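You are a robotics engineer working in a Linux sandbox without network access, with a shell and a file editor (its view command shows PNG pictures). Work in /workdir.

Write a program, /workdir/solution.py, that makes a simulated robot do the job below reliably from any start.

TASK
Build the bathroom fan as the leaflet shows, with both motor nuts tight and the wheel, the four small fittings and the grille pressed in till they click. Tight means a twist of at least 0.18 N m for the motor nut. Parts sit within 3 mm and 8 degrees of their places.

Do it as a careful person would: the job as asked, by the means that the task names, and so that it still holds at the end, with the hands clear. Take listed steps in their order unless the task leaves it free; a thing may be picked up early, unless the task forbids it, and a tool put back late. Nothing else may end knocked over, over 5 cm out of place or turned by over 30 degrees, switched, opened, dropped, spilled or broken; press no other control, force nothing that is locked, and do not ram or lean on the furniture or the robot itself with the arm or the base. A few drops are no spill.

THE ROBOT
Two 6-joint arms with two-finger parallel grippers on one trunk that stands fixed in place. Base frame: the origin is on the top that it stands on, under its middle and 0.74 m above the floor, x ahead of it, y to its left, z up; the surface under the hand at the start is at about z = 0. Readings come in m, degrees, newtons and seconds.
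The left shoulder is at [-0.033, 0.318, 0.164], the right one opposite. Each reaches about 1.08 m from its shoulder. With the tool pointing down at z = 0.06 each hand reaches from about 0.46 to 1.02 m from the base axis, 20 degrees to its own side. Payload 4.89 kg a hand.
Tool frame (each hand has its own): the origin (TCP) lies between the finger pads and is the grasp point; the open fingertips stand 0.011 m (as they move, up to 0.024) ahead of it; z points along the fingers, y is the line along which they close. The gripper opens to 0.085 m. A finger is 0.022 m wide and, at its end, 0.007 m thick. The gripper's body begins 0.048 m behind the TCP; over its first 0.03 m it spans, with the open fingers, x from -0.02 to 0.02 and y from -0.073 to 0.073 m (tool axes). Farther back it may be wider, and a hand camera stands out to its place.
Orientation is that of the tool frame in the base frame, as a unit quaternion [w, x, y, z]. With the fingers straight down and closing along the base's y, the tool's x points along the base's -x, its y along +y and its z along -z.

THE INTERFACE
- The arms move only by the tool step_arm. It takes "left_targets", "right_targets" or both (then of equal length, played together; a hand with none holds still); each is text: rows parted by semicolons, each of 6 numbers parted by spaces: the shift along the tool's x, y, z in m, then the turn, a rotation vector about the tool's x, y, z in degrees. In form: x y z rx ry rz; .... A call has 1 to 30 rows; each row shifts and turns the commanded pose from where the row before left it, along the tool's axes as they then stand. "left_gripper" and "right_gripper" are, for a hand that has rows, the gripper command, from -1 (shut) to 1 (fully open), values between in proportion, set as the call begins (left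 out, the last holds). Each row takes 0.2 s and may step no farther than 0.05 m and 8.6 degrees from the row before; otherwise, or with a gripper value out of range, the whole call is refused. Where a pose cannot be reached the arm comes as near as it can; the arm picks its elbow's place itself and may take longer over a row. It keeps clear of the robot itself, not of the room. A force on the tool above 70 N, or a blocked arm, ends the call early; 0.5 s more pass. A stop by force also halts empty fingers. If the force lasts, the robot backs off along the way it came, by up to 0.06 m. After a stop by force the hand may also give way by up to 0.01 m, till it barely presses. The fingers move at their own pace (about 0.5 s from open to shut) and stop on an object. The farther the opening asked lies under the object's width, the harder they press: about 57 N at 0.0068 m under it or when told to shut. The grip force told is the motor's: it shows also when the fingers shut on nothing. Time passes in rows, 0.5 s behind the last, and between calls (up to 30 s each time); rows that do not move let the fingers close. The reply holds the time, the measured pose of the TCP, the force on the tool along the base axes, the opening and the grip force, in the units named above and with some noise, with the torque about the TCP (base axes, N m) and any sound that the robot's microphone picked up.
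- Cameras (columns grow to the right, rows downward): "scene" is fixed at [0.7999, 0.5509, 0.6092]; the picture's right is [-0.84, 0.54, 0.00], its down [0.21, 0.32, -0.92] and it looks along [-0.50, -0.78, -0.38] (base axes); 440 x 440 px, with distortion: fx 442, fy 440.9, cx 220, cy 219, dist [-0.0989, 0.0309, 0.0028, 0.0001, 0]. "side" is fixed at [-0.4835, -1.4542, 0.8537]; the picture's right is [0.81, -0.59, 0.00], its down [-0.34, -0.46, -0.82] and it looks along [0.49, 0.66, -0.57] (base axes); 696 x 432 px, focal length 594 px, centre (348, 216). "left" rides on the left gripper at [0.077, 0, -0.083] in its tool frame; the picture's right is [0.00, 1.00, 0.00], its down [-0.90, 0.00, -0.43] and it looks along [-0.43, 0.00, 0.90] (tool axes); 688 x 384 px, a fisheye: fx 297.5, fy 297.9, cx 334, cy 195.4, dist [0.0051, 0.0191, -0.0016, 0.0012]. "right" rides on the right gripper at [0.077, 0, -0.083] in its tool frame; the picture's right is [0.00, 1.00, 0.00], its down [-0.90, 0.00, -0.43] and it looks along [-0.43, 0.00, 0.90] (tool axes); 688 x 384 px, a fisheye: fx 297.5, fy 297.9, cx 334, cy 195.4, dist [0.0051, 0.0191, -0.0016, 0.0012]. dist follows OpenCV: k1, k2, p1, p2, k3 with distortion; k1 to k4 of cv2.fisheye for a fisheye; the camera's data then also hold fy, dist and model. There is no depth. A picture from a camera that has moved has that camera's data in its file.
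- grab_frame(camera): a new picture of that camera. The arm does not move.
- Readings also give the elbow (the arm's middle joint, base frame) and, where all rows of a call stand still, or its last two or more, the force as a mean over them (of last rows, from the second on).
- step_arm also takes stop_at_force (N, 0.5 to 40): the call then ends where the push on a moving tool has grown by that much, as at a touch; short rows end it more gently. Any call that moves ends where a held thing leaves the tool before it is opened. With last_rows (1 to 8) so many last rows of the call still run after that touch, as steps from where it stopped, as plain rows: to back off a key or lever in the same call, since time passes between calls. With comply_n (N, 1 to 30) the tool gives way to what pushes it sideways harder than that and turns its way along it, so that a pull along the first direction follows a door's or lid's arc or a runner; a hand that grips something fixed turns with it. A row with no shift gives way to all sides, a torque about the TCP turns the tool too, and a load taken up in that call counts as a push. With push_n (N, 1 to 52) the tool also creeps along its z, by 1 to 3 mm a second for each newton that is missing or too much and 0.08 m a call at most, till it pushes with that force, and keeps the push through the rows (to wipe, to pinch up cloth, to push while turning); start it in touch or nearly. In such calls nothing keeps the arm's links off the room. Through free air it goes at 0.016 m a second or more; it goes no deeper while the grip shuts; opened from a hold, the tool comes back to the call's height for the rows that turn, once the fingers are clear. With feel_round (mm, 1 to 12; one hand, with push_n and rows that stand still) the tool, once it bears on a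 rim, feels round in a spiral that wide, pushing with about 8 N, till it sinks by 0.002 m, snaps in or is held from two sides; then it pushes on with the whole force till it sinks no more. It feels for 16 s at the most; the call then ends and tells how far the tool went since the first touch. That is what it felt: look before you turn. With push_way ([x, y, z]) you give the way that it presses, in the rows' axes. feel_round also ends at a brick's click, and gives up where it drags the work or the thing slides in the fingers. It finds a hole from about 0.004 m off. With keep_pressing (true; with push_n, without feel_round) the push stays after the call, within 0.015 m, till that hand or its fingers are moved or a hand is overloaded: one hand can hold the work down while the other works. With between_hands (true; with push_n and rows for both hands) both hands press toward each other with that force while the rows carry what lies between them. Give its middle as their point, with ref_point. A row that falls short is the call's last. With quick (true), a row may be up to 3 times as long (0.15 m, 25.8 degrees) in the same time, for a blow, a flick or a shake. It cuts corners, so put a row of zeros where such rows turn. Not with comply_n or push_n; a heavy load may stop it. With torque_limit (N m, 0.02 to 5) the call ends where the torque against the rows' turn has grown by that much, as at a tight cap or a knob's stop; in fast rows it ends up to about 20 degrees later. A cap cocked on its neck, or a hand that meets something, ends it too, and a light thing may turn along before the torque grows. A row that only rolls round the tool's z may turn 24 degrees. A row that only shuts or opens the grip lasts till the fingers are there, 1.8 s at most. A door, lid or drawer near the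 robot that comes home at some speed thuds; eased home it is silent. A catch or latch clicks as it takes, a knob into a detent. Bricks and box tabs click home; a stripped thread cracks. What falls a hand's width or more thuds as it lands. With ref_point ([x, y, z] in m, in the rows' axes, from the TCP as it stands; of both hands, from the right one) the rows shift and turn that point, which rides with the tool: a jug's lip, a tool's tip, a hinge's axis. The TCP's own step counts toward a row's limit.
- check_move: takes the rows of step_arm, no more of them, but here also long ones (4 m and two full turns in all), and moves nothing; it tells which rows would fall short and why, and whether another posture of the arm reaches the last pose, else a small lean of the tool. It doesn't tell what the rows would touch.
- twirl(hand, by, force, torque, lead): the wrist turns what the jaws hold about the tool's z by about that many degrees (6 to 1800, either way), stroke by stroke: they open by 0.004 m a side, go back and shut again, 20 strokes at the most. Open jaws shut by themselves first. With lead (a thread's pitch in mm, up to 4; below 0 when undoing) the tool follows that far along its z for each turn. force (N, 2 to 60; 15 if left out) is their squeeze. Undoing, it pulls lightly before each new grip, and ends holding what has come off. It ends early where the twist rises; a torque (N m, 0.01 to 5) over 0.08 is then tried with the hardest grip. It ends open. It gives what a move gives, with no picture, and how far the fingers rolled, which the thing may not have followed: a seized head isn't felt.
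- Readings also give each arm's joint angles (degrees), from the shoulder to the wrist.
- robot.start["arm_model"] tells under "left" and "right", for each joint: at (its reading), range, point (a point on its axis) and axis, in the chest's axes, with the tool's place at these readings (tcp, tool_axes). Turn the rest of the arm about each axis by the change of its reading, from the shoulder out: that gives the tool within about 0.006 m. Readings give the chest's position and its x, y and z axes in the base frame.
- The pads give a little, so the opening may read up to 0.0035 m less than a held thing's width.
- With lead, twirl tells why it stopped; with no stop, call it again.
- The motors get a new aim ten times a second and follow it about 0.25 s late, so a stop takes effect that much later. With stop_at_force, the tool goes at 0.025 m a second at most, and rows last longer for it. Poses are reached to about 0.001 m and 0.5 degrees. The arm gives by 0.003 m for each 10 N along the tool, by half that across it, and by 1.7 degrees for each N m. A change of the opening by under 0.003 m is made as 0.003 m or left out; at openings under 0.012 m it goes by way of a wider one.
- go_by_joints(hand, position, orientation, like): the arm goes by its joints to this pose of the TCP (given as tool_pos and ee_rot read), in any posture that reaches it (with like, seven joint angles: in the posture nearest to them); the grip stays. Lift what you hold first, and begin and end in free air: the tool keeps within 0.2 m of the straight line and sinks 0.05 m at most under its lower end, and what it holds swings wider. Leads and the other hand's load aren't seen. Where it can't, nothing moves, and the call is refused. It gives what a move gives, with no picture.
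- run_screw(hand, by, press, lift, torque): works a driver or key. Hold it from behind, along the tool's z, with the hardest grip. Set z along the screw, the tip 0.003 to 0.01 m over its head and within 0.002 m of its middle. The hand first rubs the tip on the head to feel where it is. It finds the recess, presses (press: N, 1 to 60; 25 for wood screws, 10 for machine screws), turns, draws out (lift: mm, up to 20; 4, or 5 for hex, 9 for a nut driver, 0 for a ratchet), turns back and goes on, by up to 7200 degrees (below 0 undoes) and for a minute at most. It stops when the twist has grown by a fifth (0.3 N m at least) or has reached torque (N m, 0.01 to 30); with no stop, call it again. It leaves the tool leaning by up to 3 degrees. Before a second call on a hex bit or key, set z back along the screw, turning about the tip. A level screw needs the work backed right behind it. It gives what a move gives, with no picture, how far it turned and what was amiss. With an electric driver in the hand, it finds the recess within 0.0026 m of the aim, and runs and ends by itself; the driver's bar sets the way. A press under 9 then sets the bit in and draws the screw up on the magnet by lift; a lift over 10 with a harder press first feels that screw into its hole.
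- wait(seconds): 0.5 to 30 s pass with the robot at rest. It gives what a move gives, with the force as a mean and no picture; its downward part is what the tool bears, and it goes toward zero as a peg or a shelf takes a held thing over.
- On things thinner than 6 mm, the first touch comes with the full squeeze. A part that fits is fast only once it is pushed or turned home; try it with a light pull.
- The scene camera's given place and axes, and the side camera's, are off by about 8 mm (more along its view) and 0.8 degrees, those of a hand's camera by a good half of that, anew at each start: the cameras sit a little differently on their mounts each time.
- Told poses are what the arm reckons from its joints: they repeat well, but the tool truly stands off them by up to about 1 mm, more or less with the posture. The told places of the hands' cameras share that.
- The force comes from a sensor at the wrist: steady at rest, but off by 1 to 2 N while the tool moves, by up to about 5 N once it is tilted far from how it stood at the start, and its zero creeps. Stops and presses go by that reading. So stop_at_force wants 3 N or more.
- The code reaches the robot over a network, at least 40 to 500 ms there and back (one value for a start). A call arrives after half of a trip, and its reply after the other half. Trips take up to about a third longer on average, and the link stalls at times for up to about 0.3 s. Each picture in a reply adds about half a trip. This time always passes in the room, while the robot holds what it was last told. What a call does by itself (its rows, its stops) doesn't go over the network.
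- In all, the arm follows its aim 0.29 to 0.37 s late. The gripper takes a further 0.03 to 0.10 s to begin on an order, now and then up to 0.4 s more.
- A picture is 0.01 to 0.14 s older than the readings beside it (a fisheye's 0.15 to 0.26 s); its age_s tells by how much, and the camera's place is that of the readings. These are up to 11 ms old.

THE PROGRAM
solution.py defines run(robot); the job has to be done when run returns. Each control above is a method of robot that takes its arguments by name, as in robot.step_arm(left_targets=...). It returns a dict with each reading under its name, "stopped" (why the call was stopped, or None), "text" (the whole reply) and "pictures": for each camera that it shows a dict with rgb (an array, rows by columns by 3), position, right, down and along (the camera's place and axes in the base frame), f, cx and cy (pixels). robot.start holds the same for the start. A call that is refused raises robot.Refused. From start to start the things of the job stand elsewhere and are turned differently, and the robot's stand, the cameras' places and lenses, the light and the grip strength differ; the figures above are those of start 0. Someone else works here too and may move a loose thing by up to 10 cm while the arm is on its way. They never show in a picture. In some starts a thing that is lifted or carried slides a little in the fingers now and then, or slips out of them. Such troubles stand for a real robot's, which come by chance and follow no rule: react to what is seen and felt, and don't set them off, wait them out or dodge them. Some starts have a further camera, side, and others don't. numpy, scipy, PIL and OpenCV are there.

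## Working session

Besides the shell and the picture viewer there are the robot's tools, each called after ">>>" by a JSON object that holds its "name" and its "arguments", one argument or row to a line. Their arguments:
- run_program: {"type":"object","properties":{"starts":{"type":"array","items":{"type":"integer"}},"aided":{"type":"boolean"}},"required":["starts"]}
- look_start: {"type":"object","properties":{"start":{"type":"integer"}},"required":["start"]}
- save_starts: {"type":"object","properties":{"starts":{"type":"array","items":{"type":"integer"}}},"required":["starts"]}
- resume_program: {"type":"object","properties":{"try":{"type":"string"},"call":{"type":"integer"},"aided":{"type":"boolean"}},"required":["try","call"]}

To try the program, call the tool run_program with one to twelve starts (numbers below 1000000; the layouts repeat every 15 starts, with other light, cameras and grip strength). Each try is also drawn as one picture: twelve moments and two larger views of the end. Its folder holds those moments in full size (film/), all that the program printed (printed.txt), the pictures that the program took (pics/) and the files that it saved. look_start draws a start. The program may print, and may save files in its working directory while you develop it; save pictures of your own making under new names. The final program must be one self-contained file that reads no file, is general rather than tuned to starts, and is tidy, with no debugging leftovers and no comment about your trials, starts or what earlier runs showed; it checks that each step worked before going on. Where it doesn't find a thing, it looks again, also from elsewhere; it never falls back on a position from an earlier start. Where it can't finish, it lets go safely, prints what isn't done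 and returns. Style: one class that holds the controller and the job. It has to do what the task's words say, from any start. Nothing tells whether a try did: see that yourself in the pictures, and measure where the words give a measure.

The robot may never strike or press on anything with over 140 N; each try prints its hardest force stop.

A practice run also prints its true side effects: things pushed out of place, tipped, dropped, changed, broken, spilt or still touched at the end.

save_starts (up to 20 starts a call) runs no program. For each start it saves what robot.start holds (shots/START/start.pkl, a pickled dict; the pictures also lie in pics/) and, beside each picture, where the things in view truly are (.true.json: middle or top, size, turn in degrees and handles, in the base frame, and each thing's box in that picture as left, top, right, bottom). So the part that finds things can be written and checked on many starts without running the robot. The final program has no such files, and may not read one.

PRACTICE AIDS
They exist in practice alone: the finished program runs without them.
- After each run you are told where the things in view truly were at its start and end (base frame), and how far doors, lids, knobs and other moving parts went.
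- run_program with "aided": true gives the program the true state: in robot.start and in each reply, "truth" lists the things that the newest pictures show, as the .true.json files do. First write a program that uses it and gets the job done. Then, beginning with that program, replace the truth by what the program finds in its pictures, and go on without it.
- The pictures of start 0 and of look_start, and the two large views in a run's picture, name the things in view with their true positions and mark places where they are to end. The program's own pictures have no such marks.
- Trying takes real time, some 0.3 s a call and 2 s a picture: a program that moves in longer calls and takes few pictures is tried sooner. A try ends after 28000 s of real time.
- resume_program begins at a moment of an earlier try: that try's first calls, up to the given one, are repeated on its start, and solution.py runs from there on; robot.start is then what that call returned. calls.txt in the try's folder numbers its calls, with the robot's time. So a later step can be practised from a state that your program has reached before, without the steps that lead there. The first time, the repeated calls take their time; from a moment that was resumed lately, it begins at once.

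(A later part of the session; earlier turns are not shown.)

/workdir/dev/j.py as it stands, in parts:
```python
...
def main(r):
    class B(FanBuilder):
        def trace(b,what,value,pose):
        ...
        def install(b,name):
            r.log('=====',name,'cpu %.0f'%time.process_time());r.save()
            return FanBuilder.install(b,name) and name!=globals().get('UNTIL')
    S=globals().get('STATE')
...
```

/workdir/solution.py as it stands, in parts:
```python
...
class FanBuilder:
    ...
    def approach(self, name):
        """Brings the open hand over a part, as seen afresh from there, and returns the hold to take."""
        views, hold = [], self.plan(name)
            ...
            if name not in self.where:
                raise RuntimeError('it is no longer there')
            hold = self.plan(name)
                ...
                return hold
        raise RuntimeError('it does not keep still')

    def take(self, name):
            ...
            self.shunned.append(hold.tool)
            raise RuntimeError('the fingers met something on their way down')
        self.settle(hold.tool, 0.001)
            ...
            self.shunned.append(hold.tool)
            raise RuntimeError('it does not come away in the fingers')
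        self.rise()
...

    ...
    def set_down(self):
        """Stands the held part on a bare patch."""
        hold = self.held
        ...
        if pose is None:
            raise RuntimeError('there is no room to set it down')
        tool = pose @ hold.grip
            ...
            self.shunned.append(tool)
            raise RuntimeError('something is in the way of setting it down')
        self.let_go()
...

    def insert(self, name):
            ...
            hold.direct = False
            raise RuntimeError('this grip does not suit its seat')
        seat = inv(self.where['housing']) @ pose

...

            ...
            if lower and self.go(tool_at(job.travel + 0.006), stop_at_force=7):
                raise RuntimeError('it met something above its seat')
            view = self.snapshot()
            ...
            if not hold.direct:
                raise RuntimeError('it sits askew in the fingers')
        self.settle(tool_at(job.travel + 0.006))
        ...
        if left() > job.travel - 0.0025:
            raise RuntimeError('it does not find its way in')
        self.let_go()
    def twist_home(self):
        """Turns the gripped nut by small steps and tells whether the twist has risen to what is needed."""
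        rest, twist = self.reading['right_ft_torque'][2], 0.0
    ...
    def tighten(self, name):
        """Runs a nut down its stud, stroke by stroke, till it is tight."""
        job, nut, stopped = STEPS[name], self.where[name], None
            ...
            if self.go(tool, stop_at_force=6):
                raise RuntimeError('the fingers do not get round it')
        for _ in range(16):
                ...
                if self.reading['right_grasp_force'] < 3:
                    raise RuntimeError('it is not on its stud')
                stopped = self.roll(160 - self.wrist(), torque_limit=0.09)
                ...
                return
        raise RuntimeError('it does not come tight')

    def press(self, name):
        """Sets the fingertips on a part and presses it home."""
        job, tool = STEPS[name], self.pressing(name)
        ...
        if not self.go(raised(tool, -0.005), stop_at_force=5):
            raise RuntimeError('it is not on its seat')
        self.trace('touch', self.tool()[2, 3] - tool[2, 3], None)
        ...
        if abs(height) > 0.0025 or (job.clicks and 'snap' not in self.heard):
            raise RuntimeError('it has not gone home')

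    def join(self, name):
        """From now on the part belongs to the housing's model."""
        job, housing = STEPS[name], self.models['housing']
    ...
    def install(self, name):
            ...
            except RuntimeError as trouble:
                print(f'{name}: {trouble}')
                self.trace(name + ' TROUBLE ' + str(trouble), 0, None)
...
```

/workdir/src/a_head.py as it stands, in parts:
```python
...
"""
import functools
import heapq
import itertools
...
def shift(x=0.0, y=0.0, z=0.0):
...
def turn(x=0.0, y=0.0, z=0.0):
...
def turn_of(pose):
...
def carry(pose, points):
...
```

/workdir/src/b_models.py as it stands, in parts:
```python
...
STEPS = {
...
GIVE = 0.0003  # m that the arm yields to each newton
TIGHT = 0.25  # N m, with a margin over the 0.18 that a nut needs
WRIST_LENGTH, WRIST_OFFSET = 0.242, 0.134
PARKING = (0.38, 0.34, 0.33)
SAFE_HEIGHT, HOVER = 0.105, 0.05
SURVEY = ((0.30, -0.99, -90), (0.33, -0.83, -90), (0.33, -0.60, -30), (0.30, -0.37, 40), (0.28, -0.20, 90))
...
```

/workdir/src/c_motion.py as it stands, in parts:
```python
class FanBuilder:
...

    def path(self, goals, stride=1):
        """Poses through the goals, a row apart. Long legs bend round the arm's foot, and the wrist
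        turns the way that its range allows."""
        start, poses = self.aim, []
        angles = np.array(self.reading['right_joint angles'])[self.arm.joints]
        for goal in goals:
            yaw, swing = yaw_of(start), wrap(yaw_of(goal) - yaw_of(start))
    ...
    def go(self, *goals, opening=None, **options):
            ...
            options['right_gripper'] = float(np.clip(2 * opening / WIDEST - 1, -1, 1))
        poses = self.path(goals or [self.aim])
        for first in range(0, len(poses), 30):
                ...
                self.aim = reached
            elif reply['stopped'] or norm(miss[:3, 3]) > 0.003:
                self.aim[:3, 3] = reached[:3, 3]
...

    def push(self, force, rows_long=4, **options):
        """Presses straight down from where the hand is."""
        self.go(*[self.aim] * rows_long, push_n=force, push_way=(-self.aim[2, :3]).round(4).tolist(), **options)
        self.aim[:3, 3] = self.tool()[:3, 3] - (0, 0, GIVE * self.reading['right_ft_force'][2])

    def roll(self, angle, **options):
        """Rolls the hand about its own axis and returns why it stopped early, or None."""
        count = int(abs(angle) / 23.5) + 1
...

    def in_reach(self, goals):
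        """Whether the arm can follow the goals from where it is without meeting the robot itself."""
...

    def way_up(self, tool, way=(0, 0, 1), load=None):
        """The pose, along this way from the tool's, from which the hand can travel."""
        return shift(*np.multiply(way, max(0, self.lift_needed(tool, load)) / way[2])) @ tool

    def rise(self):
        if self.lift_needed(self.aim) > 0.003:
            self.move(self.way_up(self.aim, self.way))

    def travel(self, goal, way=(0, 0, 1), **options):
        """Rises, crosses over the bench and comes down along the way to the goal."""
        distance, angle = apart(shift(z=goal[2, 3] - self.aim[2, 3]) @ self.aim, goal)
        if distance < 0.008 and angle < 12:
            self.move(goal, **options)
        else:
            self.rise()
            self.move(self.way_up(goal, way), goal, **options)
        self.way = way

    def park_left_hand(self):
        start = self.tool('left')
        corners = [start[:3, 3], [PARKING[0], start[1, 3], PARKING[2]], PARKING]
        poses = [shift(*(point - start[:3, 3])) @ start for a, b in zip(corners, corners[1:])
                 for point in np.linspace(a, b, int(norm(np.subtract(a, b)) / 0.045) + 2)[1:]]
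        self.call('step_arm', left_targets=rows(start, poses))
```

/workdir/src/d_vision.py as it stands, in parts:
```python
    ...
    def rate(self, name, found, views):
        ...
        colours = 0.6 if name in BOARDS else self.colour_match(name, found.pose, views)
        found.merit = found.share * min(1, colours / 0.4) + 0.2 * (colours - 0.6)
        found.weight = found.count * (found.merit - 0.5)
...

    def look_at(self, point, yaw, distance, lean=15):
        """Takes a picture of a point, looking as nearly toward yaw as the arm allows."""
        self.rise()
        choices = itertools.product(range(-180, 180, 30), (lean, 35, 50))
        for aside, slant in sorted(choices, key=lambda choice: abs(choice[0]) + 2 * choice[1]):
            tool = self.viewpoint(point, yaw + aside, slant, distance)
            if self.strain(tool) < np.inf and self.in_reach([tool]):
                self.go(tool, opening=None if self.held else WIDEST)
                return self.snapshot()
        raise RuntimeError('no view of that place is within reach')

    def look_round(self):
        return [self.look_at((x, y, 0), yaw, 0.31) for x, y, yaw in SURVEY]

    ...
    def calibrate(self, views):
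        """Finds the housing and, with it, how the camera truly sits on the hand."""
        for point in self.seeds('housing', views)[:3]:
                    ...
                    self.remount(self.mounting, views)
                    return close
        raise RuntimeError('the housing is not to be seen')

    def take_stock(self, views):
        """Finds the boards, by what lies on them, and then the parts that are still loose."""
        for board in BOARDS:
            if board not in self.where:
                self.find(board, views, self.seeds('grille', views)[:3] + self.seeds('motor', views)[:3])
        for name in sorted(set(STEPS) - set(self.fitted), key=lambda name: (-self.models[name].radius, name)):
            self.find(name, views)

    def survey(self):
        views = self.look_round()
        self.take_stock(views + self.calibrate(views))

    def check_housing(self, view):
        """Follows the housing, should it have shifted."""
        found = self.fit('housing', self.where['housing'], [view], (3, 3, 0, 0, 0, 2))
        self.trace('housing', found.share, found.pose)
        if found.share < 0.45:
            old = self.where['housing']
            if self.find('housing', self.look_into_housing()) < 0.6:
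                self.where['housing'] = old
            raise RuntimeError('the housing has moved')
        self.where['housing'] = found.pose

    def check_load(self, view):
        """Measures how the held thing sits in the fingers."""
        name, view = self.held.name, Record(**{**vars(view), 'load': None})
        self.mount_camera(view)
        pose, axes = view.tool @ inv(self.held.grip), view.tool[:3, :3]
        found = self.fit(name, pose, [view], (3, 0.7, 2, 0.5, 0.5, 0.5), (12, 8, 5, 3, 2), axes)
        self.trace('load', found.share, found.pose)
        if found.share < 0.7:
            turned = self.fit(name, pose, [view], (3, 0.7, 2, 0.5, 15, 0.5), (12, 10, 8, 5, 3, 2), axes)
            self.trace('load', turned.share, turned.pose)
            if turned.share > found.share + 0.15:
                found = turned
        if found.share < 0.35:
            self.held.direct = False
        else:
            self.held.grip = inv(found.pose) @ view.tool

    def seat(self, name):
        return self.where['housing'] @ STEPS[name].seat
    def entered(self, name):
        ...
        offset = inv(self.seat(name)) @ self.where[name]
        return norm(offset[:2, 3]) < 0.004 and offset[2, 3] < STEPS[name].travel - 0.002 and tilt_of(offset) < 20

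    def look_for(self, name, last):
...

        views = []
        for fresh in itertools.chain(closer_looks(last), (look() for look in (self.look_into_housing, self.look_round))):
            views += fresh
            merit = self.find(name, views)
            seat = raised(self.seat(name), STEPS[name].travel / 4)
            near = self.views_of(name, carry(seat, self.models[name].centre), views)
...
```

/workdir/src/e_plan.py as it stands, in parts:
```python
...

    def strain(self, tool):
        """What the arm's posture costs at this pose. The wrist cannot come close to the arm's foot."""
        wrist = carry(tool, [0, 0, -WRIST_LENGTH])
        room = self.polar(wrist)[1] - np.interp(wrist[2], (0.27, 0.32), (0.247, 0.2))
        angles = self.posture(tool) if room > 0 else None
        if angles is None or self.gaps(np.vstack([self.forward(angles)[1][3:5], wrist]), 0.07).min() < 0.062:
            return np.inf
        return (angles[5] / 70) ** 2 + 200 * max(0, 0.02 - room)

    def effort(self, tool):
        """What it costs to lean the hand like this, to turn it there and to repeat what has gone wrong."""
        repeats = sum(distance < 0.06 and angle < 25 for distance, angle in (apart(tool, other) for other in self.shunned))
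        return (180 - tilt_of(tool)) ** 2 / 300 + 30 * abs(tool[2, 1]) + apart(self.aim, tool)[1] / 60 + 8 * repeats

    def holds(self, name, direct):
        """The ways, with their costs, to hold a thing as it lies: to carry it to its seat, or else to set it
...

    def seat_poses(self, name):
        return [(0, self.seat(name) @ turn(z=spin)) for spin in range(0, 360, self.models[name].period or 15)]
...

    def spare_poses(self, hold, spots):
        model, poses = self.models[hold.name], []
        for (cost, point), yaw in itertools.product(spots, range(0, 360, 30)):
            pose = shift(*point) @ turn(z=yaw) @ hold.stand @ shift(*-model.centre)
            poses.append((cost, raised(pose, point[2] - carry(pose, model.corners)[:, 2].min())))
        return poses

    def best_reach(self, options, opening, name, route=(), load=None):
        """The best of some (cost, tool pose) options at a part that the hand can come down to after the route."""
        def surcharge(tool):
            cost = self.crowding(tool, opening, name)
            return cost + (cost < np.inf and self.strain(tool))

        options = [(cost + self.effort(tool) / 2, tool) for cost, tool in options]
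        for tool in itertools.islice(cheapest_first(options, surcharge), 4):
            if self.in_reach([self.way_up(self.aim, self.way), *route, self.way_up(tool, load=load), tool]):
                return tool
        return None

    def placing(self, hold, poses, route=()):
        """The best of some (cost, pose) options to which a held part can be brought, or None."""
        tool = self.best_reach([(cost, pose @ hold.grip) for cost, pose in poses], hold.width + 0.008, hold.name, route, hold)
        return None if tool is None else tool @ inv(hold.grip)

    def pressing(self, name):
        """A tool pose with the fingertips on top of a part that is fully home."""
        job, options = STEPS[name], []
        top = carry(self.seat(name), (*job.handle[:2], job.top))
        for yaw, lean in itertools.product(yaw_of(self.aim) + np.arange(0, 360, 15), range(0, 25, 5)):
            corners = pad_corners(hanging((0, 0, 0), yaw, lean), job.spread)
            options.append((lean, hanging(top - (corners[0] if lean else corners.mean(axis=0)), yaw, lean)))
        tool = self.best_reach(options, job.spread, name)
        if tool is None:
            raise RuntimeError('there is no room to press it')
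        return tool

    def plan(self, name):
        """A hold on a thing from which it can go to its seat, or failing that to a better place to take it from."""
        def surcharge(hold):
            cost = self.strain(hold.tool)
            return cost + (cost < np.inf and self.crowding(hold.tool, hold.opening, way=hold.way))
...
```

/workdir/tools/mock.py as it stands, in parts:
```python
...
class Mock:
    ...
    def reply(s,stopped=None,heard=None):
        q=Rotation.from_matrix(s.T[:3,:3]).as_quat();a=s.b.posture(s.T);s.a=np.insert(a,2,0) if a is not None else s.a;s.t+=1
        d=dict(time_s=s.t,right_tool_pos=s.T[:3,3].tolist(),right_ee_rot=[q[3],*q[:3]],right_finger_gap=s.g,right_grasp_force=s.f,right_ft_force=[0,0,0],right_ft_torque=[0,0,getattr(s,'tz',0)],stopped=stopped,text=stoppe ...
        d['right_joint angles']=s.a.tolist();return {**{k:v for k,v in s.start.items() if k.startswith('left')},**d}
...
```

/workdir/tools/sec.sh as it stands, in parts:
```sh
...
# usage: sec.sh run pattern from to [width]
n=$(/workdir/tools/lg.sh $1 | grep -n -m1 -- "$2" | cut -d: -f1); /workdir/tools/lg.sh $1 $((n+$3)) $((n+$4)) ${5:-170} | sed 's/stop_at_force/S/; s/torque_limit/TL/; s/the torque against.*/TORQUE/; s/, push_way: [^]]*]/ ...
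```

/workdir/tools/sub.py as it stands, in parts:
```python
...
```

```bash
cd /workdir && cat > /tmp/e3.py <<'EOF'
import sys;sys.path.insert(0,'/workdir/tools')
from sub import *
sub('src/b_models.py',"SAFE_HEIGHT, HOVER = 0.105, 0.05","SAFE_HEIGHT, HOVER = 0.122, 0.05")
f='src/c_motion.py'
sub(f,'''    def path(self, goals, stride=1):''','''    def path(self, start, goals, stride=1):''')
sub(f,'''        start, poses = self.aim, []
        angles = np.array(self.reading['right_joint angles'])[self.arm.joints]
''','''        angles, poses = np.array(self.reading['right_joint angles'])[self.arm.joints], []
''')
sub(f,"poses = self.path(goals or [self.aim])","poses = self.path(self.aim, goals or [self.aim])")
sub(f,"norm(miss[:3, 3]) > 0.003:","norm(miss[:3, 3]) > 0.002:")
between(f,"    def push(self","    def roll(",'''    def push(self, force, rows_long=4, **options):
        """Presses straight down from where the hand is and returns what that tells."""
        told = self.go(*[self.aim] * rows_long, push_n=force, push_way=(-self.aim[2, :3]).round(4).tolist(), **options)
        self.aim[:3, 3] = self.tool()[:3, 3] - (0, 0, GIVE * self.reading['right_ft_force'][2])
        return told or ''

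''')
between(f,"    def in_reach(self","    def park_left_hand(",'''    def way_up(self, tool, way=(0, 0, 1), load=None):
        """The pose, along this way from the tool's, from which the hand passes over everything on the bench."""
        points, load = hand_points(0.03)[::5], load or self.held
        if load:
            points = np.vstack([points, carry(inv(load.grip), self.models[load.name].corners)])
        lack = SAFE_HEIGHT - carry(tool, points)[:, 2].min()
        return shift(*np.multiply(way, max(0, lack) / way[2])) @ tool

    def swung_out(self, tool):
        """The pose moved away from the arm's foot till the hand can turn freely."""
        heading, distance = self.polar(tool[:3, 3])
        wrist = distance - WRIST_LENGTH * tool[:3, 2] @ heading_to(heading)
        return shift(*heading_to(heading) * max(0, 0.22 - distance, 0.28 - wrist)) @ tool

    def route(self, goal, way=(0, 0, 1), load=None):
        """Poses that lead up, across the bench and down along the way to the goal."""
        first, last, poses = self.way_up(self.aim, self.way), self.way_up(goal, way, load), [self.aim]
        across = [self.way_up(self.swung_out(pose), load=load) for pose in [first, *self.path(first, [last], 2.9)]]
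        for pose in [first, *across, last]:
            if not np.allclose(pose, poses[-1], atol=0.002) and not np.allclose(pose, goal, atol=0.002):
                poses.append(pose)
        return poses[1:] + [goal]

    def in_reach(self, goal, way=(0, 0, 1), load=None):
        """Whether the arm can travel to the goal without meeting the robot itself."""
        goals = self.route(goal, way, load)[:30]
        return 'fall short' not in self.robot.check_move(right_targets=rows(self.aim, goals))['text']

    def rise(self):
        above = self.way_up(self.aim, self.way)
        if apart(self.aim, above)[0] > 0.003:
            self.move(above)

    def travel(self, goal, way=(0, 0, 1), **options):
        """Goes straight to a goal right above or below, and to any other by way of the travelling height."""
        distance, angle = apart(shift(z=goal[2, 3] - self.aim[2, 3]) @ self.aim, goal)
        if distance < 0.008 and angle < 12:
            self.move(goal, **options)
        else:
            self.rise()
            self.move(*self.route(goal, way), **options)
        self.way = way

''')

f='src/d_vision.py'
between(f,"    def look_at(self","    def look_round(",'''    def look_at(self, point, yaw, distance, lean=15):
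        """Takes a picture of a point, looking as nearly toward yaw as the arm allows."""
        choices = itertools.product(range(-180, 180, 30), (lean, 35, 50))
        for aside, slant in sorted(choices, key=lambda choice: abs(choice[0]) + 2 * choice[1]):
            tool = self.viewpoint(point, yaw + aside, slant, distance)
            if self.strain(tool) < np.inf and self.in_reach(tool):
                self.travel(tool, opening=None if self.held else WIDEST)
                return self.snapshot()
        raise RuntimeError('no view of that place is within reach')

''')
between(f,"    def take_stock(self","    def seat(self",'''    def take_stock(self, views):
        """Finds the boards, by what lies on them, and then the parts that are still loose."""
        for board in BOARDS:
            if board not in self.where:
                self.find(board, views, self.seeds('grille', views)[:3] + self.seeds('motor', views)[:3])
        for name in sorted(set(STEPS) - set(self.fitted), key=lambda name: (-self.models[name].radius, name)):
            known = self.where.get(name)
            self.find(name, views, None if known is None else [self.centre(name), *self.seeds(name, views)])

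    def survey(self):
        """Finds all things, looking once more from other sides if any is missing."""
        for aside in (0, 50, -50):
            views = self.look_round(aside)
            if 'housing' not in self.where:
                views += self.calibrate(views)
            if 'housing' in self.where:
                self.take_stock(views)
            if self.where.keys() == self.models.keys():
                return
        if 'housing' not in self.where:
            raise RuntimeError('the housing is not to be seen')

    def follow_housing(self, views):
        """Fits the housing where it was, and tells whether it still is there or close by."""
        for slack, spans in ((3, (6, 4, 2.5, 2)), (10, (24, 16, 10, 6, 4, 2.5, 2))):
            found = self.fit('housing', self.where['housing'], views, (slack, slack, 0, 0, 0, slack), spans)
            self.trace('housing', found.share, found.pose)
            if found.share > 0.5:
                self.where['housing'] = found.pose
                return True
        return False

    def find_housing(self):
        """Looks for the housing afresh, and returns the views taken of it."""
        views, old = self.look_into_housing(), self.where['housing']
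        if self.follow_housing(views) or 'grille' in self.where and self.centre('grille')[2] > 0.07:
            return views
        if self.find('housing', views + self.look_round()) < 0.6:
            self.where['housing'] = old
        views = self.look_into_housing()
        self.follow_housing(views)
        return views

    def check_load(self, view, slack):
        """Measures how the held thing sits in the fingers. Slack is how far it may have slid along the pads,
        level and downward, in mm."""
        name, view = self.held.name, Record(**{**vars(view), 'load': None})
        self.mount_camera(view)
        pose, axes = view.tool @ inv(self.held.grip), turn(z=yaw_of(view.tool))[:3, :3]
        found = self.fit(name, pose, [view], (slack[0], 0.6, slack[1], 0.5, 0.5, 0.5), (12, 8, 5, 3, 2), axes)
        self.trace('load', found.share, found.pose)
        if found.share < 0.7:
            turned = self.fit(name, pose, [view], (4, 0.7, 4, 0.5, 15, 0.5), (16, 12, 8, 5, 3, 2), axes)
            self.trace('load', turned.share, turned.pose)
            if turned.share > found.share + 0.15:
                found = turned
        if found.share < 0.35:
            self.held.direct = False
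        else:
            self.held.grip = inv(found.pose) @ view.tool

''')
sub(f,'''    def look_round(self):
        return [self.look_at((x, y, 0), yaw, 0.31)''','''    def look_round(self, aside=0):
        return [self.look_at((x, y, 0), yaw + aside, 0.31)''')
sub(f,'''        """Finds the housing and, with it, how the camera truly sits on the hand."""''','''        """Finds the housing and, with it, how the camera truly sits on the hand. Returns the close views taken."""''')
sub(f,'''                    return close
        raise RuntimeError('the housing is not to be seen')''','''                    return close
                del self.where['housing']
        self.remount(np.eye(4), views)
        return []''')
sub(f,"offset[2, 3] < STEPS[name].travel - 0.002 and","offset[2, 3] < STEPS[name].lodged and")
sub(f,"raised(self.seat(name), STEPS[name].travel / 4)","raised(self.seat(name), STEPS[name].lodged / 3)")
sub(f,"for look in (self.look_into_housing, self.look_round)","for look in (self.find_housing, self.look_round)")

f='src/e_plan.py'
between(f,"    def strain(self","    def effort(",'''    def strain(self, tool):
        """What the arm's posture costs at this pose. Forearm and hand must keep off the arm's own shoulder."""
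        angles = self.posture(tool)
        if angles is None or self.posture(self.swung_out(tool)) is None:
            return np.inf
        joints = self.forward(angles)[1]
        shoulder, hand = joints[1] - joints[0], carry(tool, hand_points(0.03)[::20]) - joints[0]
        hand -= np.outer(np.clip(hand @ shoulder / (shoulder @ shoulder), 0, 1), shoulder)
        room = min(norm(np.maximum(joints[3] - joints[0], (-1, -1, 0))) - 0.153, norm(hand, axis=1).min() - 0.08)
        if room < 0 or self.gaps(joints[3:], 0.07).min() < 0.062:
            return np.inf
        return (angles[5] / 70) ** 2 + 300 * max(0, 0.02 - room)

''')
between(f,"    def holds(self","    def seat_poses(",'''    def holds(self, name, purpose):
        """The ways, with their costs, to hold a thing as it lies. The purpose is to carry it to its 'seat', to
        'stand' it nearer to upright on a bare patch, or to lay it 'aside' there as it is."""
        model, job, pose, holds = self.models[name], STEPS[name], self.where[name], []
        sides = zip(range(0, 360, 90 if model.period else 15), itertools.cycle(job.widths))
        direct = purpose == 'seat'
        leans = range(-180, 180, 5) if not direct else [0] if kind_of(name) == 'nut' else range(-20, 25, 5)
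        rolls = not model.period and 45 < tilt_of(pose) < 135
        highest = (self.centre(name)[2] if rolls else carry(pose, model.corners)[:, 2].max()) - 0.004
        flat = turn(*turn_of(at_rest(model, pose, 0)))
        for (yaw, width), lean in itertools.product(sides, leans):
            grip = hanging(job.handle, yaw, lean) @ shift(z=job.bite - fingertip(width))
            halfway = turn(y=-90 * np.sign(lean)) @ turn(z=-yaw)
            stand = flat if purpose == 'aside' else halfway if tilt_of(pose) > 135 else turn()
            if not (width and workable(pose @ grip) and workable(stand @ grip)):
                continue
            for rest in (stand, pose):
                lack = carry(rest, model.corners)[:, 2].min() + 0.002 - pad_corners(rest @ grip, width)[0, 2]
                grip = shift(*(max(lack, 0) * rest[2, :3])) @ grip
            cost = self.effort(pose @ grip) + (180 - tilt_of(stand @ grip)) ** 2 / (10 if direct else 300)
            for lift, room in itertools.product((0, 0.003, 0.006), (0.012, 0.006)):
                tool = raised(pose @ grip, lift)
                if pad_corners(tool, width)[0, 2] < highest:
                    way = -tool[:3, 2] if self.polar(tool[:3, 3])[1] < 0.2 else np.array([0, 0, 1])
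                    holds.append((cost + 1500 * lift + 300 * (0.012 - room), Record(
                        name=name, tool=tool, grip=inv(pose) @ tool, way=way, width=width, opening=width + room,
                        origin=pose, stand=stand, direct=direct, firm=kind_of(name) != 'mount')))
        return holds

''')
between(f,"    def spare_poses(self",None,'''    def spare_poses(self, hold, spots):
        """Poses on the spots, with their costs. A thing that is laid down needs room at its top end, from
        where it is taken next; one that is upright may also go back to where it was."""
        model, poses = self.models[hold.name], [(20, hold.origin)] * int(tilt_of(hold.origin) < 3 and self.held is hold)
        for (cost, point), yaw in itertools.product(spots, range(0, 360, 30)):
            pose = shift(*point) @ turn(z=yaw) @ hold.stand @ shift(*-model.centre)
            pose = raised(pose, point[2] - carry(pose, model.corners)[:, 2].min())
            if 45 < tilt_of(pose) < 135:
                tool = hanging(carry(pose, STEPS[hold.name].handle) + (0, 0, 0.016), bearing(pose[:3, 2]), 45)
                cost += self.hardship(tool, hold.opening, hold.name)
            poses.append((cost, pose))
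        return poses

    def hardship(self, tool, opening, *without, way=(0, 0, 1)):
        cost = self.crowding(tool, opening, *without, way=way)
        return cost + (cost < np.inf and self.strain(tool))

    def best_reach(self, options, opening, name, load=None):
        """The best of some (cost, tool pose) options at a part that the hand can come down to, or None."""
        options = [(cost + self.effort(tool) / 2, tool) for cost, tool in options]
        tools = itertools.islice(cheapest_first(options, lambda tool: self.hardship(tool, opening, name)), 12)
        return next((tool for tool in tools if self.in_reach(tool, load=load)), None)

    def placing(self, hold, poses):
        """The best of some (cost, pose) options to which a held part can be brought, or None."""
        tool = self.best_reach([(cost, pose @ hold.grip) for cost, pose in poses], hold.width + 0.008, hold.name, hold)
        return None if tool is None else tool @ inv(hold.grip)

    def pressing(self, name):
        """A tool pose with both fingertips on top of a part that is fully home."""
        job, seat, options = STEPS[name], self.seat(name), []
        top = carry(seat, (*job.handle[:2], job.top))
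        for yaw, lean in itertools.product(yaw_of(self.aim) + np.arange(0, 360, 15), range(0, 25, 5)):
            corners = pad_corners(hanging((0, 0, 0), yaw, lean), job.spread)
            tool = hanging(top - (corners[0] if lean else corners.mean(axis=0)), yaw, lean)
            breadth = 1 / (abs(tool[:3, 1] @ seat[:3, :3]) / self.models[name].size).max()
            options.append((lean + 3000 * max(0, job.spread + 0.012 - breadth), tool))
        tool = self.best_reach(options, job.spread, name)
        if tool is None:
            raise RuntimeError('there is no room to press it')
        return tool

    def plan(self, name):
        """A hold on a thing from which it can go to its seat, or failing that to a better place to take it from."""
        for purpose in ('seat', 'stand') if tilt_of(self.where[name]) < 3 else ('stand', 'aside'):
            spots, refused = purpose == 'seat' or self.spare_spots(name, self.centre(name)), []
            for hold in cheapest_first(self.holds(name, purpose), lambda one: self.hardship(one.tool, one.opening, way=one.way)):
                if len(refused) > 30:
                    break
                if all(apart(hold.tool, other)[1] > 3 for other in refused):
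                    poses = self.seat_poses(name) if hold.direct else self.spare_poses(hold, spots)
                    if self.in_reach(hold.tool, hold.way, hold) and self.placing(hold, poses) is not None:
                        hold.hover = shift(*(HOVER * hold.way)) @ hold.tool
                        return hold
                    refused.append(hold.tool)
        raise RuntimeError('there is no room to take it')
''')
EOF
python3 /tmp/e3.py; tools/sec.sh 020_start9 "===== nut 1" 0 62 150
```

```text
===== nut 1 cpu 75
340 t524 x19 {G: -0.111} [94.3 -239.5 74.4] yaw 74.9 z[-0.11 -0.41 -0.91] F [0.0 0.1 0.7] Tz 0.00 g 38.1/0
   >> nut 1 1.007 [86.8 -268.0 7.6] tilt 180 yaw 90.0 | err [-0.2 0.0 -0.4] tilt 0 yaw -43.0
344 t528 x2  [101.0 -213.9 130.6] yaw 75.0 z[-0.11 -0.41 -0.91] F [-0.1 0.1 0.4] Tz 0.00 g 38.1/0
345 t530 x7 {G: -0.111} [100.1 -216.1 57.7] yaw 75.1 z[-0.20 -0.74 -0.64] F [-0.8 1.0 0.9] Tz 0.12 g 38.1/0
   >> nut 1 0.7497 [86.6 -267.9 7.6] tilt 0 yaw 180.0 | err [-0.4 0.1 -0.4] tilt 0 yaw -43.0
349 t534 x3  [121.8 -135.0 128.5] yaw 75.2 z[-0.19 -0.74 -0.65] F [-0.8 0.5 0.6] Tz 0.09 g 38.1/0
350 t536 x6 {G: -0.111} [93.9 -239.3 75.0] yaw 74.8 z[-0.11 -0.41 -0.91] F [0.1 0.6 0.9] Tz 0.01 g 38.1/0
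   >> nut 1 0.8606 [86.6 -268.0 7.6] tilt 0 yaw 180.0 | err [-0.4 0.0 -0.4] tilt 0 yaw -43.0
354 t539 x1 {G: -0.111} [94.0 -239.2 75.3] yaw 74.9 z[-0.11 -0.41 -0.91] F [-0.1 0.5 1.0] Tz 0.03 g 38.1/0
355 t542 x2 {S: 6} [88.6 -260.1 29.5] yaw 74.9 z[-0.11 -0.41 -0.91] F [0.2 0.1 1.0] Tz -0.01 g 38.1/0
356 t543 x1 {G: -0.581} [88.6 -260.0 29.5] yaw 74.9 z[-0.11 -0.41 -0.91] F [0.1 0.2 1.1] Tz -0.01 g 26.0/37
357 t544 x1 {S: 10} [89.4 -256.2 36.5] yaw 74.9 z[-0.11 -0.41 -0.91] F [-0.1 0.2 -0.1] Tz 0.00 g 26.0/37
358 t546 x3  [100.6 -212.8 134.8] yaw 74.9 z[-0.11 -0.41 -0.91] F [0.2 0.2 -0.4] Tz -0.02 g 26.0/37
   >> load 0.8476 [98.2 -220.5 112.8] tilt 0 yaw 179.9 slid [-0.3 0.3 -0.3] | err [-0.8 -0.5 -0.2] tilt 0 yaw -43.0
361 t548 x4  [109.5 -135.8 55.0] yaw 75.0 z[-0.11 -0.40 -0.91] F [-0.1 0.3 0.6] Tz 0.01 g 26.0/37
362 t551 x1 {S: 3.5} [109.5 -135.9 29.4] yaw 75.0 z[-0.11 -0.41 -0.91] F [0.3 0.6 1.5] Tz 0.00 g 26.0/37 STOP1: TOUCH
363 t552 x1 {G: -0.205} [109.4 -136.0 29.4] yaw 75.0 z[-0.11 -0.41 -0.91] F [0.0 0.0 0.9] Tz -0.01 g 33.9/0
364 t554 x3  [109.0 -136.4 131.4] yaw 75.0 z[-0.11 -0.40 -0.91] F [-0.3 0.4 0.3] Tz 0.02 g 33.9/0
367 t557 x5 {G: -0.111} [107.8 -144.8 81.7] yaw 65.3  F [0.6 -0.1 0.3] Tz 0.01 g 38.1/0
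   >> nut 1 0.8803 [106.8 -144.8 7.6] tilt 0 yaw 180.0 | err [-0.2 -0.8 -0.4] tilt 0 yaw -43.0
371 t560 x1 {G: -0.111} [106.3 -144.6 81.8] yaw 60.1  F [0.6 0.0 0.3] Tz 0.01 g 38.1/0
372 t562 x2 {S: 6} [106.6 -144.7 31.3] yaw 60.1  F [0.3 0.2 0.3] Tz 0.00 g 38.1/0
373 t564 x1 {G: -0.581} [106.4 -144.9 31.3] yaw 60.1  F [0.4 -0.1 0.6] Tz 0.00 g 25.2/28
374 t566 x1 {S: 10} [106.3 -145.2 39.5] yaw 60.1  F [0.5 0.2 -0.8] Tz 0.01 g 25.2/29
375 t567 x3  [106.2 -144.9 136.5] yaw 60.1  F [0.7 0.3 -0.5] Tz 0.00 g 25.2/28
   >> load 1 [106.9 -143.6 111.8] tilt 0 yaw -180.0 slid [-1.5 0.1 0.6] | err [-0.1 -0.6 -1.2] tilt 0 yaw -43.0
378 t573 x17  [331.5 -654.5 136.2] yaw -58.5  F [1.0 0.1 -0.4] Tz 0.01 g 25.2/28
   >> load 0.9052 [332.1 -656.8 112.1] tilt 0 yaw 61.5 slid [-0.3 0.1 -0.3] | err [0.1 -0.8 0.1] tilt 0 yaw -162.0
   >> housing 0.3929 [346.4 -593.6 41.0] tilt 0 yaw 75.9 | err [2.4 1.4 0.0] tilt 0 yaw 74.0
381 t577 x13  [377.7 -552.1 154.8] yaw 41.8 z[-0.19 -0.17 -0.97] F [0.3 0.0 -0.1] Tz -0.01 g 25.2/28
384 t581 x12  [346.5 -569.7 198.2] yaw -47.8  F [0.6 0.2 -0.4] Tz -0.01 g 25.2/28
387 t585 x11  [324.3 -609.7 141.1] yaw -128.1 z[0.22 0.27 -0.94] F [0.9 0.2 -0.6] Tz 0.03 g 25.2/28
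390 t589 x9  [339.0 -571.3 169.1] yaw -198.0 z[0.08 -0.02 -1.00] F [0.5 -0.3 -0.3] Tz -0.01 g 25.2/28
   >> nut 1 TROUBLE the housing has moved 0 
392 t599 x1  [339.2 -571.3 169.1] yaw -197.8 z[0.08 -0.02 -1.00] F [0.7 -0.3 -0.4] Tz -0.01 g 25.2/29
394 t604 x15  [326.0 -658.1 135.8] yaw -91.0  F [0.8 0.3 -0.3] Tz 0.00 g 25.2/28
   >> load 0.9879 [325.5 -660.6 111.9] tilt 0 yaw 28.9 slid [-1.0 0.4 -0.3] | err [-0.5 -0.6 -0.1] tilt 0 yaw 165.0
   >> housing 0.7333 [344.3 -595.8 41.0] tilt 0 yaw 74.2 | err [0.3 -0.8 0.0] tilt 0 yaw 74.0
396 t608 x2 {S: 7} [326.7 -657.8 81.8] yaw -91.1  F [0.6 0.1 0.2] Tz 0.00 g 25.2/28
   >> load 0.9397 [326.4 -660.1 58.1] tilt 0 yaw 28.9 slid [-0.9 0.6 -0.4] | err [-0.6 -0.1 0.1] tilt 0 yaw 165.0
   >> housing 0.6781 [344.6 -595.7 41.0] tilt 0 yaw 74.2 | err [0.6 -0.7 0.0] tilt 0 yaw 74.0
398 t610 x1  [327.7 -657.9 81.6] yaw -90.6  F [0.8 0.1 0.3] Tz -0.01 g 25.2/28
399 t611 x1  [327.6 -658.8 82.4] yaw -90.6  F [1.1 0.0 -0.1] Tz 0.00 g 25.2/28
400 t612 x1 {S: 5} [327.8 -659.3 76.7] yaw -90.6  F [0.8 0.1 0.1] Tz -0.01 g 25.2/29 STOP1: TOUCH
401 t614 x4 {push_n: 9} [327.1 -659.0 75.8] yaw -90.6  F [-0.4 1.5 6.3] Tz -0.01 g 25.2/28
402 t617 x3 {push_n: 20, feel_round: 4} [326.9 -658.9 70.1] yaw -90.6  F [0.4 0.0 1.3] Tz -0.01 g 25.2/28 the right
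   >> left 0.004256 
403 t618 x1 {G: -0.205} [326.9 -658.9 70.1] yaw -90.6  F [0.5 -0.2 0.9] Tz 0.00 g 34.4/0
404 t621 x8  [327.0 -659.1 70.0] yaw -263.5  F [1.1 -0.2 0.7] Tz -0.01 g 34.4/0
405 t622 x1 {G: -0.464} [326.8 -659.1 70.1] yaw -263.5  F [0.8 -0.2 1.0] Tz 0.00 g 25.5/18
406 t626 x14 {TL: 0.09} [327.2 -659.5 69.3] yaw -223.9  F [0.4 -4.3 0.3] Tz 0.02 g 25.2/16
407 t628 x1 {G: -0.275} [327.2 -659.5 69.3] yaw -224.2  F [0.7 0.1 0.4] Tz -0.02 g 30.8/0
408 t632 x14  [327.1 -658.9 70.0] yaw -263.4  F [0.5 0.2 0.5] Tz -0.01 g 30.8/0
409 t632 x1  [326.9 -659.7 69.0] yaw -263.5  F [0.6 0.0 0.3] Tz -0.02 g 30.8/0
410 t634 x1 {G: -0.464} [326.7 -659.8 69.1] yaw -263.5  F [0.6 0.0 0.6] Tz -0.02 g 25.5/17
411 t640 x14 {TL: 0.09} [326.9 -659.8 68.3] yaw -224.6  F [0.9 -0.9 -2.5] Tz -0.02 g 25.5/18
412 t642 x1 {G: -0.275} [326.3 -659.9 69.1] yaw -224.6  F [0.6 -0.3 0.2] Tz -0.02 g 31.1/0
413 t646 x14  [326.5 -659.6 68.8] yaw -263.7  F [0.6 0.0 0.4] Tz -0.01 g 31.1/0
414 t647 x1 {G: -0.464} [326.4 -659.6 68.9] yaw -263.8  F [0.4 -0.1 0.5] Tz -0.01 g 26.0/18
415 t652 x14 {TL: 0.09} [326.6 -659.3 68.3] yaw -223.8  F [0.9 -0.9 -2.4] Tz -0.02 g 26.0/17
416 t655 x1 {G: -0.275} [326.4 -659.4 69.1] yaw -223.8  F [0.7 0.1 0.2] Tz -0.01 g 31.1/0
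417 t658 x14  [326.5 -660.1 69.0] yaw -263.8  F [1.1 0.3 0.3] Tz -0.01 g 31.1/0
```

```bash
cd /workdir && cat > src/f_job.py <<'EOF'

    # ---- the job

    def approach(self, name):
        """Brings the open hand over a part, as seen afresh from there, and returns the hold to take."""
        views, hold = [], self.plan(name)
        for _ in range(5):
            self.travel(hold.hover, hold.way, opening=hold.opening)
            views.append(self.snapshot())
            place, tilt = self.centre(name), tilt_of(self.where[name])
            merit = self.find(name, views, [place])
            self.trace(name, merit, self.where.get(name))
            if len(views) == 1 and (merit < 0.75 or abs(tilt_of(self.where[name]) - tilt) > 20):
                views.append(self.look_at(place, yaw_of(self.aim) + 70, 0.2))
                merit = self.find(name, views, [place, *self.seeds(name, views)[:2]])
                self.trace(name, merit, self.where.get(name))
            if name not in self.where:
                raise RuntimeError('it is no longer there')
            hold = self.plan(name)
            distance, angle = apart(self.aim, hold.hover)
            if distance < 0.008 and angle < 12:
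                return hold
        raise RuntimeError('it does not keep still')

    def take(self, name):
        hold = self.approach(name)
        self.move(hold.hover, opening=hold.opening)
        self.settle(hold.hover, 0.001)
        if self.go(hold.tool, stop_at_force=6) and apart(self.tool(), hold.tool)[0] > 0.0025:
            self.shunned.append(hold.tool)
            raise RuntimeError('the fingers met something on their way down')
        self.settle(hold.tool, 0.001)
        self.go(opening=hold.width - (0.008 if hold.firm else 0.0037))
        del self.where[name]
        if abs(self.gap() - hold.width) < 0.004 and self.reading['right_grasp_force'] > 3:
            self.held = hold
            self.check_load(self.snapshot(), (3, 0.5))
            if not self.go(shift(*0.008 * hold.way) @ self.aim, stop_at_force=12):
                self.rise()
                return
        self.held = None
        self.go(opening=hold.opening)
        self.shunned.append(hold.tool)
        raise RuntimeError('it does not come away in the fingers')

    def let_go(self):
        hold, self.held = self.held, None
        self.where[hold.name] = self.tool() @ inv(hold.grip)
        self.go(self.tool(), opening=hold.width + 0.008)

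    def set_down(self):
        """Stands the held part on a bare patch."""
        hold = self.held
        pose = self.placing(hold, self.spare_poses(hold, self.spare_spots(hold.name, self.aim[:3, 3] * (1, 1, 0))))
        if pose is None:
            raise RuntimeError('there is no room to set it down')
        tool = pose @ hold.grip
        self.travel(raised(tool, 0.025))
        self.go(raised(tool, -0.006), stop_at_force=3.5)
        if self.aim[2, 3] > tool[2, 3] + 0.01:
            self.shunned.append(tool)
            raise RuntimeError('something is in the way of setting it down')
        self.let_go()
        self.where[hold.name] = respun(self.models[hold.name], pose)
        self.rise()

    def insert(self, name):
        """Carries the held part to its seat, lowers it in and lets go. The collar is first set against the wall."""
        job, hold = STEPS[name], self.held
        pose = self.placing(hold, self.seat_poses(name))
        if pose is None:
            hold.direct = False
            raise RuntimeError('this grip does not suit its seat')
        seat = inv(self.where['housing']) @ pose

        def tool_at(height, outward=0.005 * (name == 'collar')):
            return self.where['housing'] @ shift(x=outward) @ raised(seat, height) @ hold.grip

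        def left():
            return (self.tool() @ inv(hold.grip))[2, 3] - job.seat[2, 3]

        self.travel(self.way_up(tool_at(0)))
        for lower in (False, True):
            if lower and self.go(tool_at(job.travel + 0.007), stop_at_force=7):
                raise RuntimeError('it met something above its seat')
            view = self.snapshot()
            self.check_load(view, (0.8, 2.5))
            if not hold.direct:
                raise RuntimeError('it sits askew in the fingers')
            if name != 'grille' and not self.follow_housing([view]):
                raise RuntimeError('the housing has moved')
        self.settle(tool_at(job.travel + 0.006))
        self.heard = ''
        goal = tool_at(-0.003)
        if name == 'collar':
            self.go(tool_at(job.travel + 0.006, -0.0025), stop_at_force=3)
            self.go(shift(*0.001 * self.where['housing'][:3, 0]) @ self.aim)
            goal = raised(self.aim, goal[2, 3] - self.aim[2, 3])
        self.go(goal, stop_at_force=5)
        if left() > 0.003:
            self.push(9)
        sank = left() < job.lodged or 'sank' in self.push(20 if hold.firm else 9, 3, feel_round=4)
        self.trace('left', left(), None)
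        if left() > job.lodged + 0.002 * sank:
            raise RuntimeError('it does not find its way in')
        self.let_go()

    def twist_home(self):
        """Turns the gripped nut by small steps and tells whether the twist has risen to what is needed."""
        rest, twists = self.reading['right_ft_torque'][2], [0.0]
        self.go(opening=0)
        while len(twists) < 25 and self.wrist() < 165 and (len(twists) < 12 or twists[-1] > 0.08):
            self.roll(3 if twists[-1] > 0.1 else 7)
            twists.append(self.reading['right_ft_torque'][2] - rest)
            if twists[-1] > TIGHT + 0.04 or min(twists[-3:]) > TIGHT:
                return True
        return False

    def tighten(self, name):
        """Runs a nut down its stud, stroke by stroke, till it is tight."""
        job, nut, stopped = STEPS[name], self.where[name], None
        width = job.widths[0]

        def round_nut(yaw):
            point = carry(self.seat(name), job.handle) + (0, 0, fingertip(width) - job.bite)
            return hanging(point + (0, 0, max(0, nut[2, 3] - job.seat[2, 3] - 0.0005)), yaw)

        if apart(self.aim, round_nut(yaw_of(self.aim)))[0] > 0.006:
            tool = round_nut(self.polar(nut[:3, 3])[0])
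            self.travel(raised(tool, 0.02), opening=width + 0.008)
            if self.go(tool, stop_at_force=6):
                raise RuntimeError('the fingers do not get round it')
        for _ in range(16):
            if not stopped or self.wrist() > 40:
                self.roll(-160 - self.wrist())
            self.settle(round_nut(yaw_of(self.aim)), 0.001)
            before = self.wrist()
            tight = stopped and self.twist_home()
            if not tight:
                self.go(opening=width - 0.003)
                if self.reading['right_grasp_force'] < 3:
                    raise RuntimeError('it is not on its stud')
                stopped = self.roll(160 - self.wrist(), torque_limit=0.09)
            nut = raised(nut, (before - self.wrist()) / 360000)
            self.go(opening=width + 0.005)
            if tight:
                self.where[name] = self.seat(name)
                return
        raise RuntimeError('it does not come tight')

    def press(self, name):
        """Sets the fingertips on a part and presses it home."""
        job, tool = STEPS[name], self.pressing(name)
        above = raised(tool, max(0, self.where[name][2, 3] - job.seat[2, 3]) + 0.008)
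        if apart(self.aim, above)[1] < 25 and apart(self.aim, above)[0] < 0.05:
            self.move(raised(self.aim, above[2, 3] - self.aim[2, 3] + 0.003), above)
            self.go(opening=job.spread)
        else:
            self.travel(above, opening=job.spread)
        self.settle(above, 0.001)
        if not self.go(raised(tool, -0.005), stop_at_force=5):
            raise RuntimeError('it is not on its seat')
        self.trace('touch', self.tool()[2, 3] - tool[2, 3], None)
        if self.tool()[2, 3] - tool[2, 3] > job.lodged + 0.001:
            raise RuntimeError('it stands on the rim of its seat')
        for force in (25, 40, 52) if job.clicks else (15,):
            if force < 30 or 'snap' not in self.heard:
                self.push(force, 5)
        height = self.tool()[2, 3] - tool[2, 3]
        self.trace('pressed', height, None)
        self.rise()
        if abs(height) > 0.0025 or (job.clicks and 'snap' not in self.heard):
            raise RuntimeError('it has not gone home')

    def join(self, name):
        """From now on the part belongs to the housing's model."""
        housing = self.models['housing']
        parts = [moved(part, STEPS[name].seat[:3, 3]) for part in self.models[name].parts]
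        self.models['housing'] = solid(housing.parts + parts, housing.colour, housing.period)
        del self.where[name]
        self.fitted.append(name)

    def put_in(self, name):
        """Carries a step through from wherever it stands. A part that lies badly is first set down anew."""
        for _ in range(5):
            if not self.held and not self.entered(name):
                if name == 'grille':
                    self.find_housing()
                self.take(name)
            if not self.held or self.held.direct:
                break
            self.set_down()
        else:
            raise RuntimeError('no grip on it suits its seat')
        if self.held:
            self.insert(name)
        if kind_of(name) == 'nut':
            self.tighten(name)
        self.press(name)
        self.join(name)

    def back_off(self):
        """Rises from the work, leaving behind what will not come along."""
        if self.go(self.way_up(self.aim, self.way), stop_at_force=15) and self.held:
            self.let_go()
        self.rise()

    def recover(self, name, mishaps):
        """Backs off after a mishap and looks how things stand. One grip gets two goes at the seat."""
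        last = self.centre(name) if name in self.where else self.tool()[:3, 3]
        self.back_off()
        if self.held and (self.held.tried or not self.held.direct or name == 'grille'):
            self.set_down()
        elif self.held:
            self.held.tried = True
            self.find_housing()
        elif mishaps % 3:
            self.look_for(name, last)
        else:
            self.where.pop(name, None)
            self.survey()
            self.look_for(name, self.centre(name) if name in self.where else last)

    def install(self, name):
        """Does one step of the leaflet, trying again after a mishap, and tells whether it is done."""
        self.shunned, self.heard = [], ''
        for mishaps in range(10):
            try:
                if mishaps or name not in self.where:
                    self.recover(name, mishaps)
                self.put_in(name)
                return True
            except (RuntimeError, self.robot.Refused) as trouble:
                print(f'{name}: {trouble}')
                self.trace(name + ' TROUBLE ' + str(trouble), 0, None)
        return False

    def clear_hand(self):
        """Puts down whatever is still held and lifts the open hand well off the work."""
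        with contextlib.suppress(RuntimeError, self.robot.Refused):
            self.back_off()
            if self.held:
                self.set_down()
        with contextlib.suppress(RuntimeError, self.robot.Refused):
            if self.held:
                self.go(raised(self.aim, -self.aim[2, 3]), stop_at_force=4)
                self.let_go()
        self.go(raised(self.way_up(self.aim, self.way), 0.06))
        self.go(opening=WIDEST)

    def build(self):
        try:
            self.park_left_hand()
            self.survey()
            for name in STEPS:
                if not self.install(name):
                    break
        except (RuntimeError, self.robot.Refused) as trouble:
            print(trouble)
        finally:
            self.clear_hand()
        undone = [name for name in STEPS if name not in self.fitted]
        print('Not done: ' + ', '.join(undone) if undone else 'The fan is built.')
EOF
cat > /tmp/e4.py <<'EOF'
import sys;sys.path.insert(0,'/workdir/tools')
from sub import *
sub('src/a_head.py',"import functools\n","import contextlib\nimport functools\n")
sub('src/b_models.py',"TIGHT = 0.25 ","TIGHT = 0.22 ")
sub('src/e_plan.py',"direct=direct, firm=","direct=direct, tried=False, firm=")
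f='src/d_vision.py'
between(f,"    def take_stock(self","    def follow_housing(",'''    def take_stock(self, views):
        """Finds the boards, by what lies on them, and then the parts that are still loose, the larger first."""
        loose = {*BOARDS, *STEPS} - set(self.fitted)
        for name in sorted(loose, key=lambda name: (-self.models[name].radius, name)):
            known = self.where.get(name)
            points = [] if known is None else [self.centre(name)]
            points += self.seeds('grille', views)[:3] + self.seeds('motor', views) if name in BOARDS else self.seeds(name, views)
            if self.find(name, views, points) <= 0.6 and known is not None:
                self.where[name] = known

    def survey(self):
        """Finds all things, looking again from other sides while any is missing."""
        for aside in (0, 50, -50):
            views = self.look_round(aside)
            views += self.find_housing() if 'housing' in self.where else self.calibrate(views)
            if 'housing' in self.where:
                self.take_stock(views)
            if all(name in self.where or name in self.fitted for name in self.models):
                return
        if 'housing' not in self.where:
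            raise RuntimeError('the housing is not to be seen')

''')
sub(f,"""found.share * min(1, colours / 0.4) + 0.2 * (colours - 0.6)""","""found.share * min(1, colours / 0.4) + 0.2 * (colours - 0.6) - 0.05 * (tilt_of(found.pose) > 135)""")
sub(f,"itertools.chain(closer_looks(last),","itertools.chain(closer_looks([last]),")
sub(f,"""        views = []
        for fresh in itertools.chain(""","""        views = []
        self.where.pop(name, None)
        for fresh in itertools.chain(""")
sub('dev/j.py',"""            return FanBuilder.install(b,name) and""","""            return FanBuilder.install(b,name) and""")
EOF
python3 /tmp/e4.py; python3 build.py j
export OMP_NUM_THREADS=1; (timeout 550 python3 tools/mock.py 2 > /tmp/m2.txt 2>&1 & timeout 550 python3 tools/mock.py 9 > /tmp/m9.txt 2>&1; wait); tail -n 12 /tmp/m2.txt /tmp/m9.txt
```

```text
==> /tmp/m2.txt <==
The fan is built.

==> /tmp/m9.txt <==
The fan is built.
```

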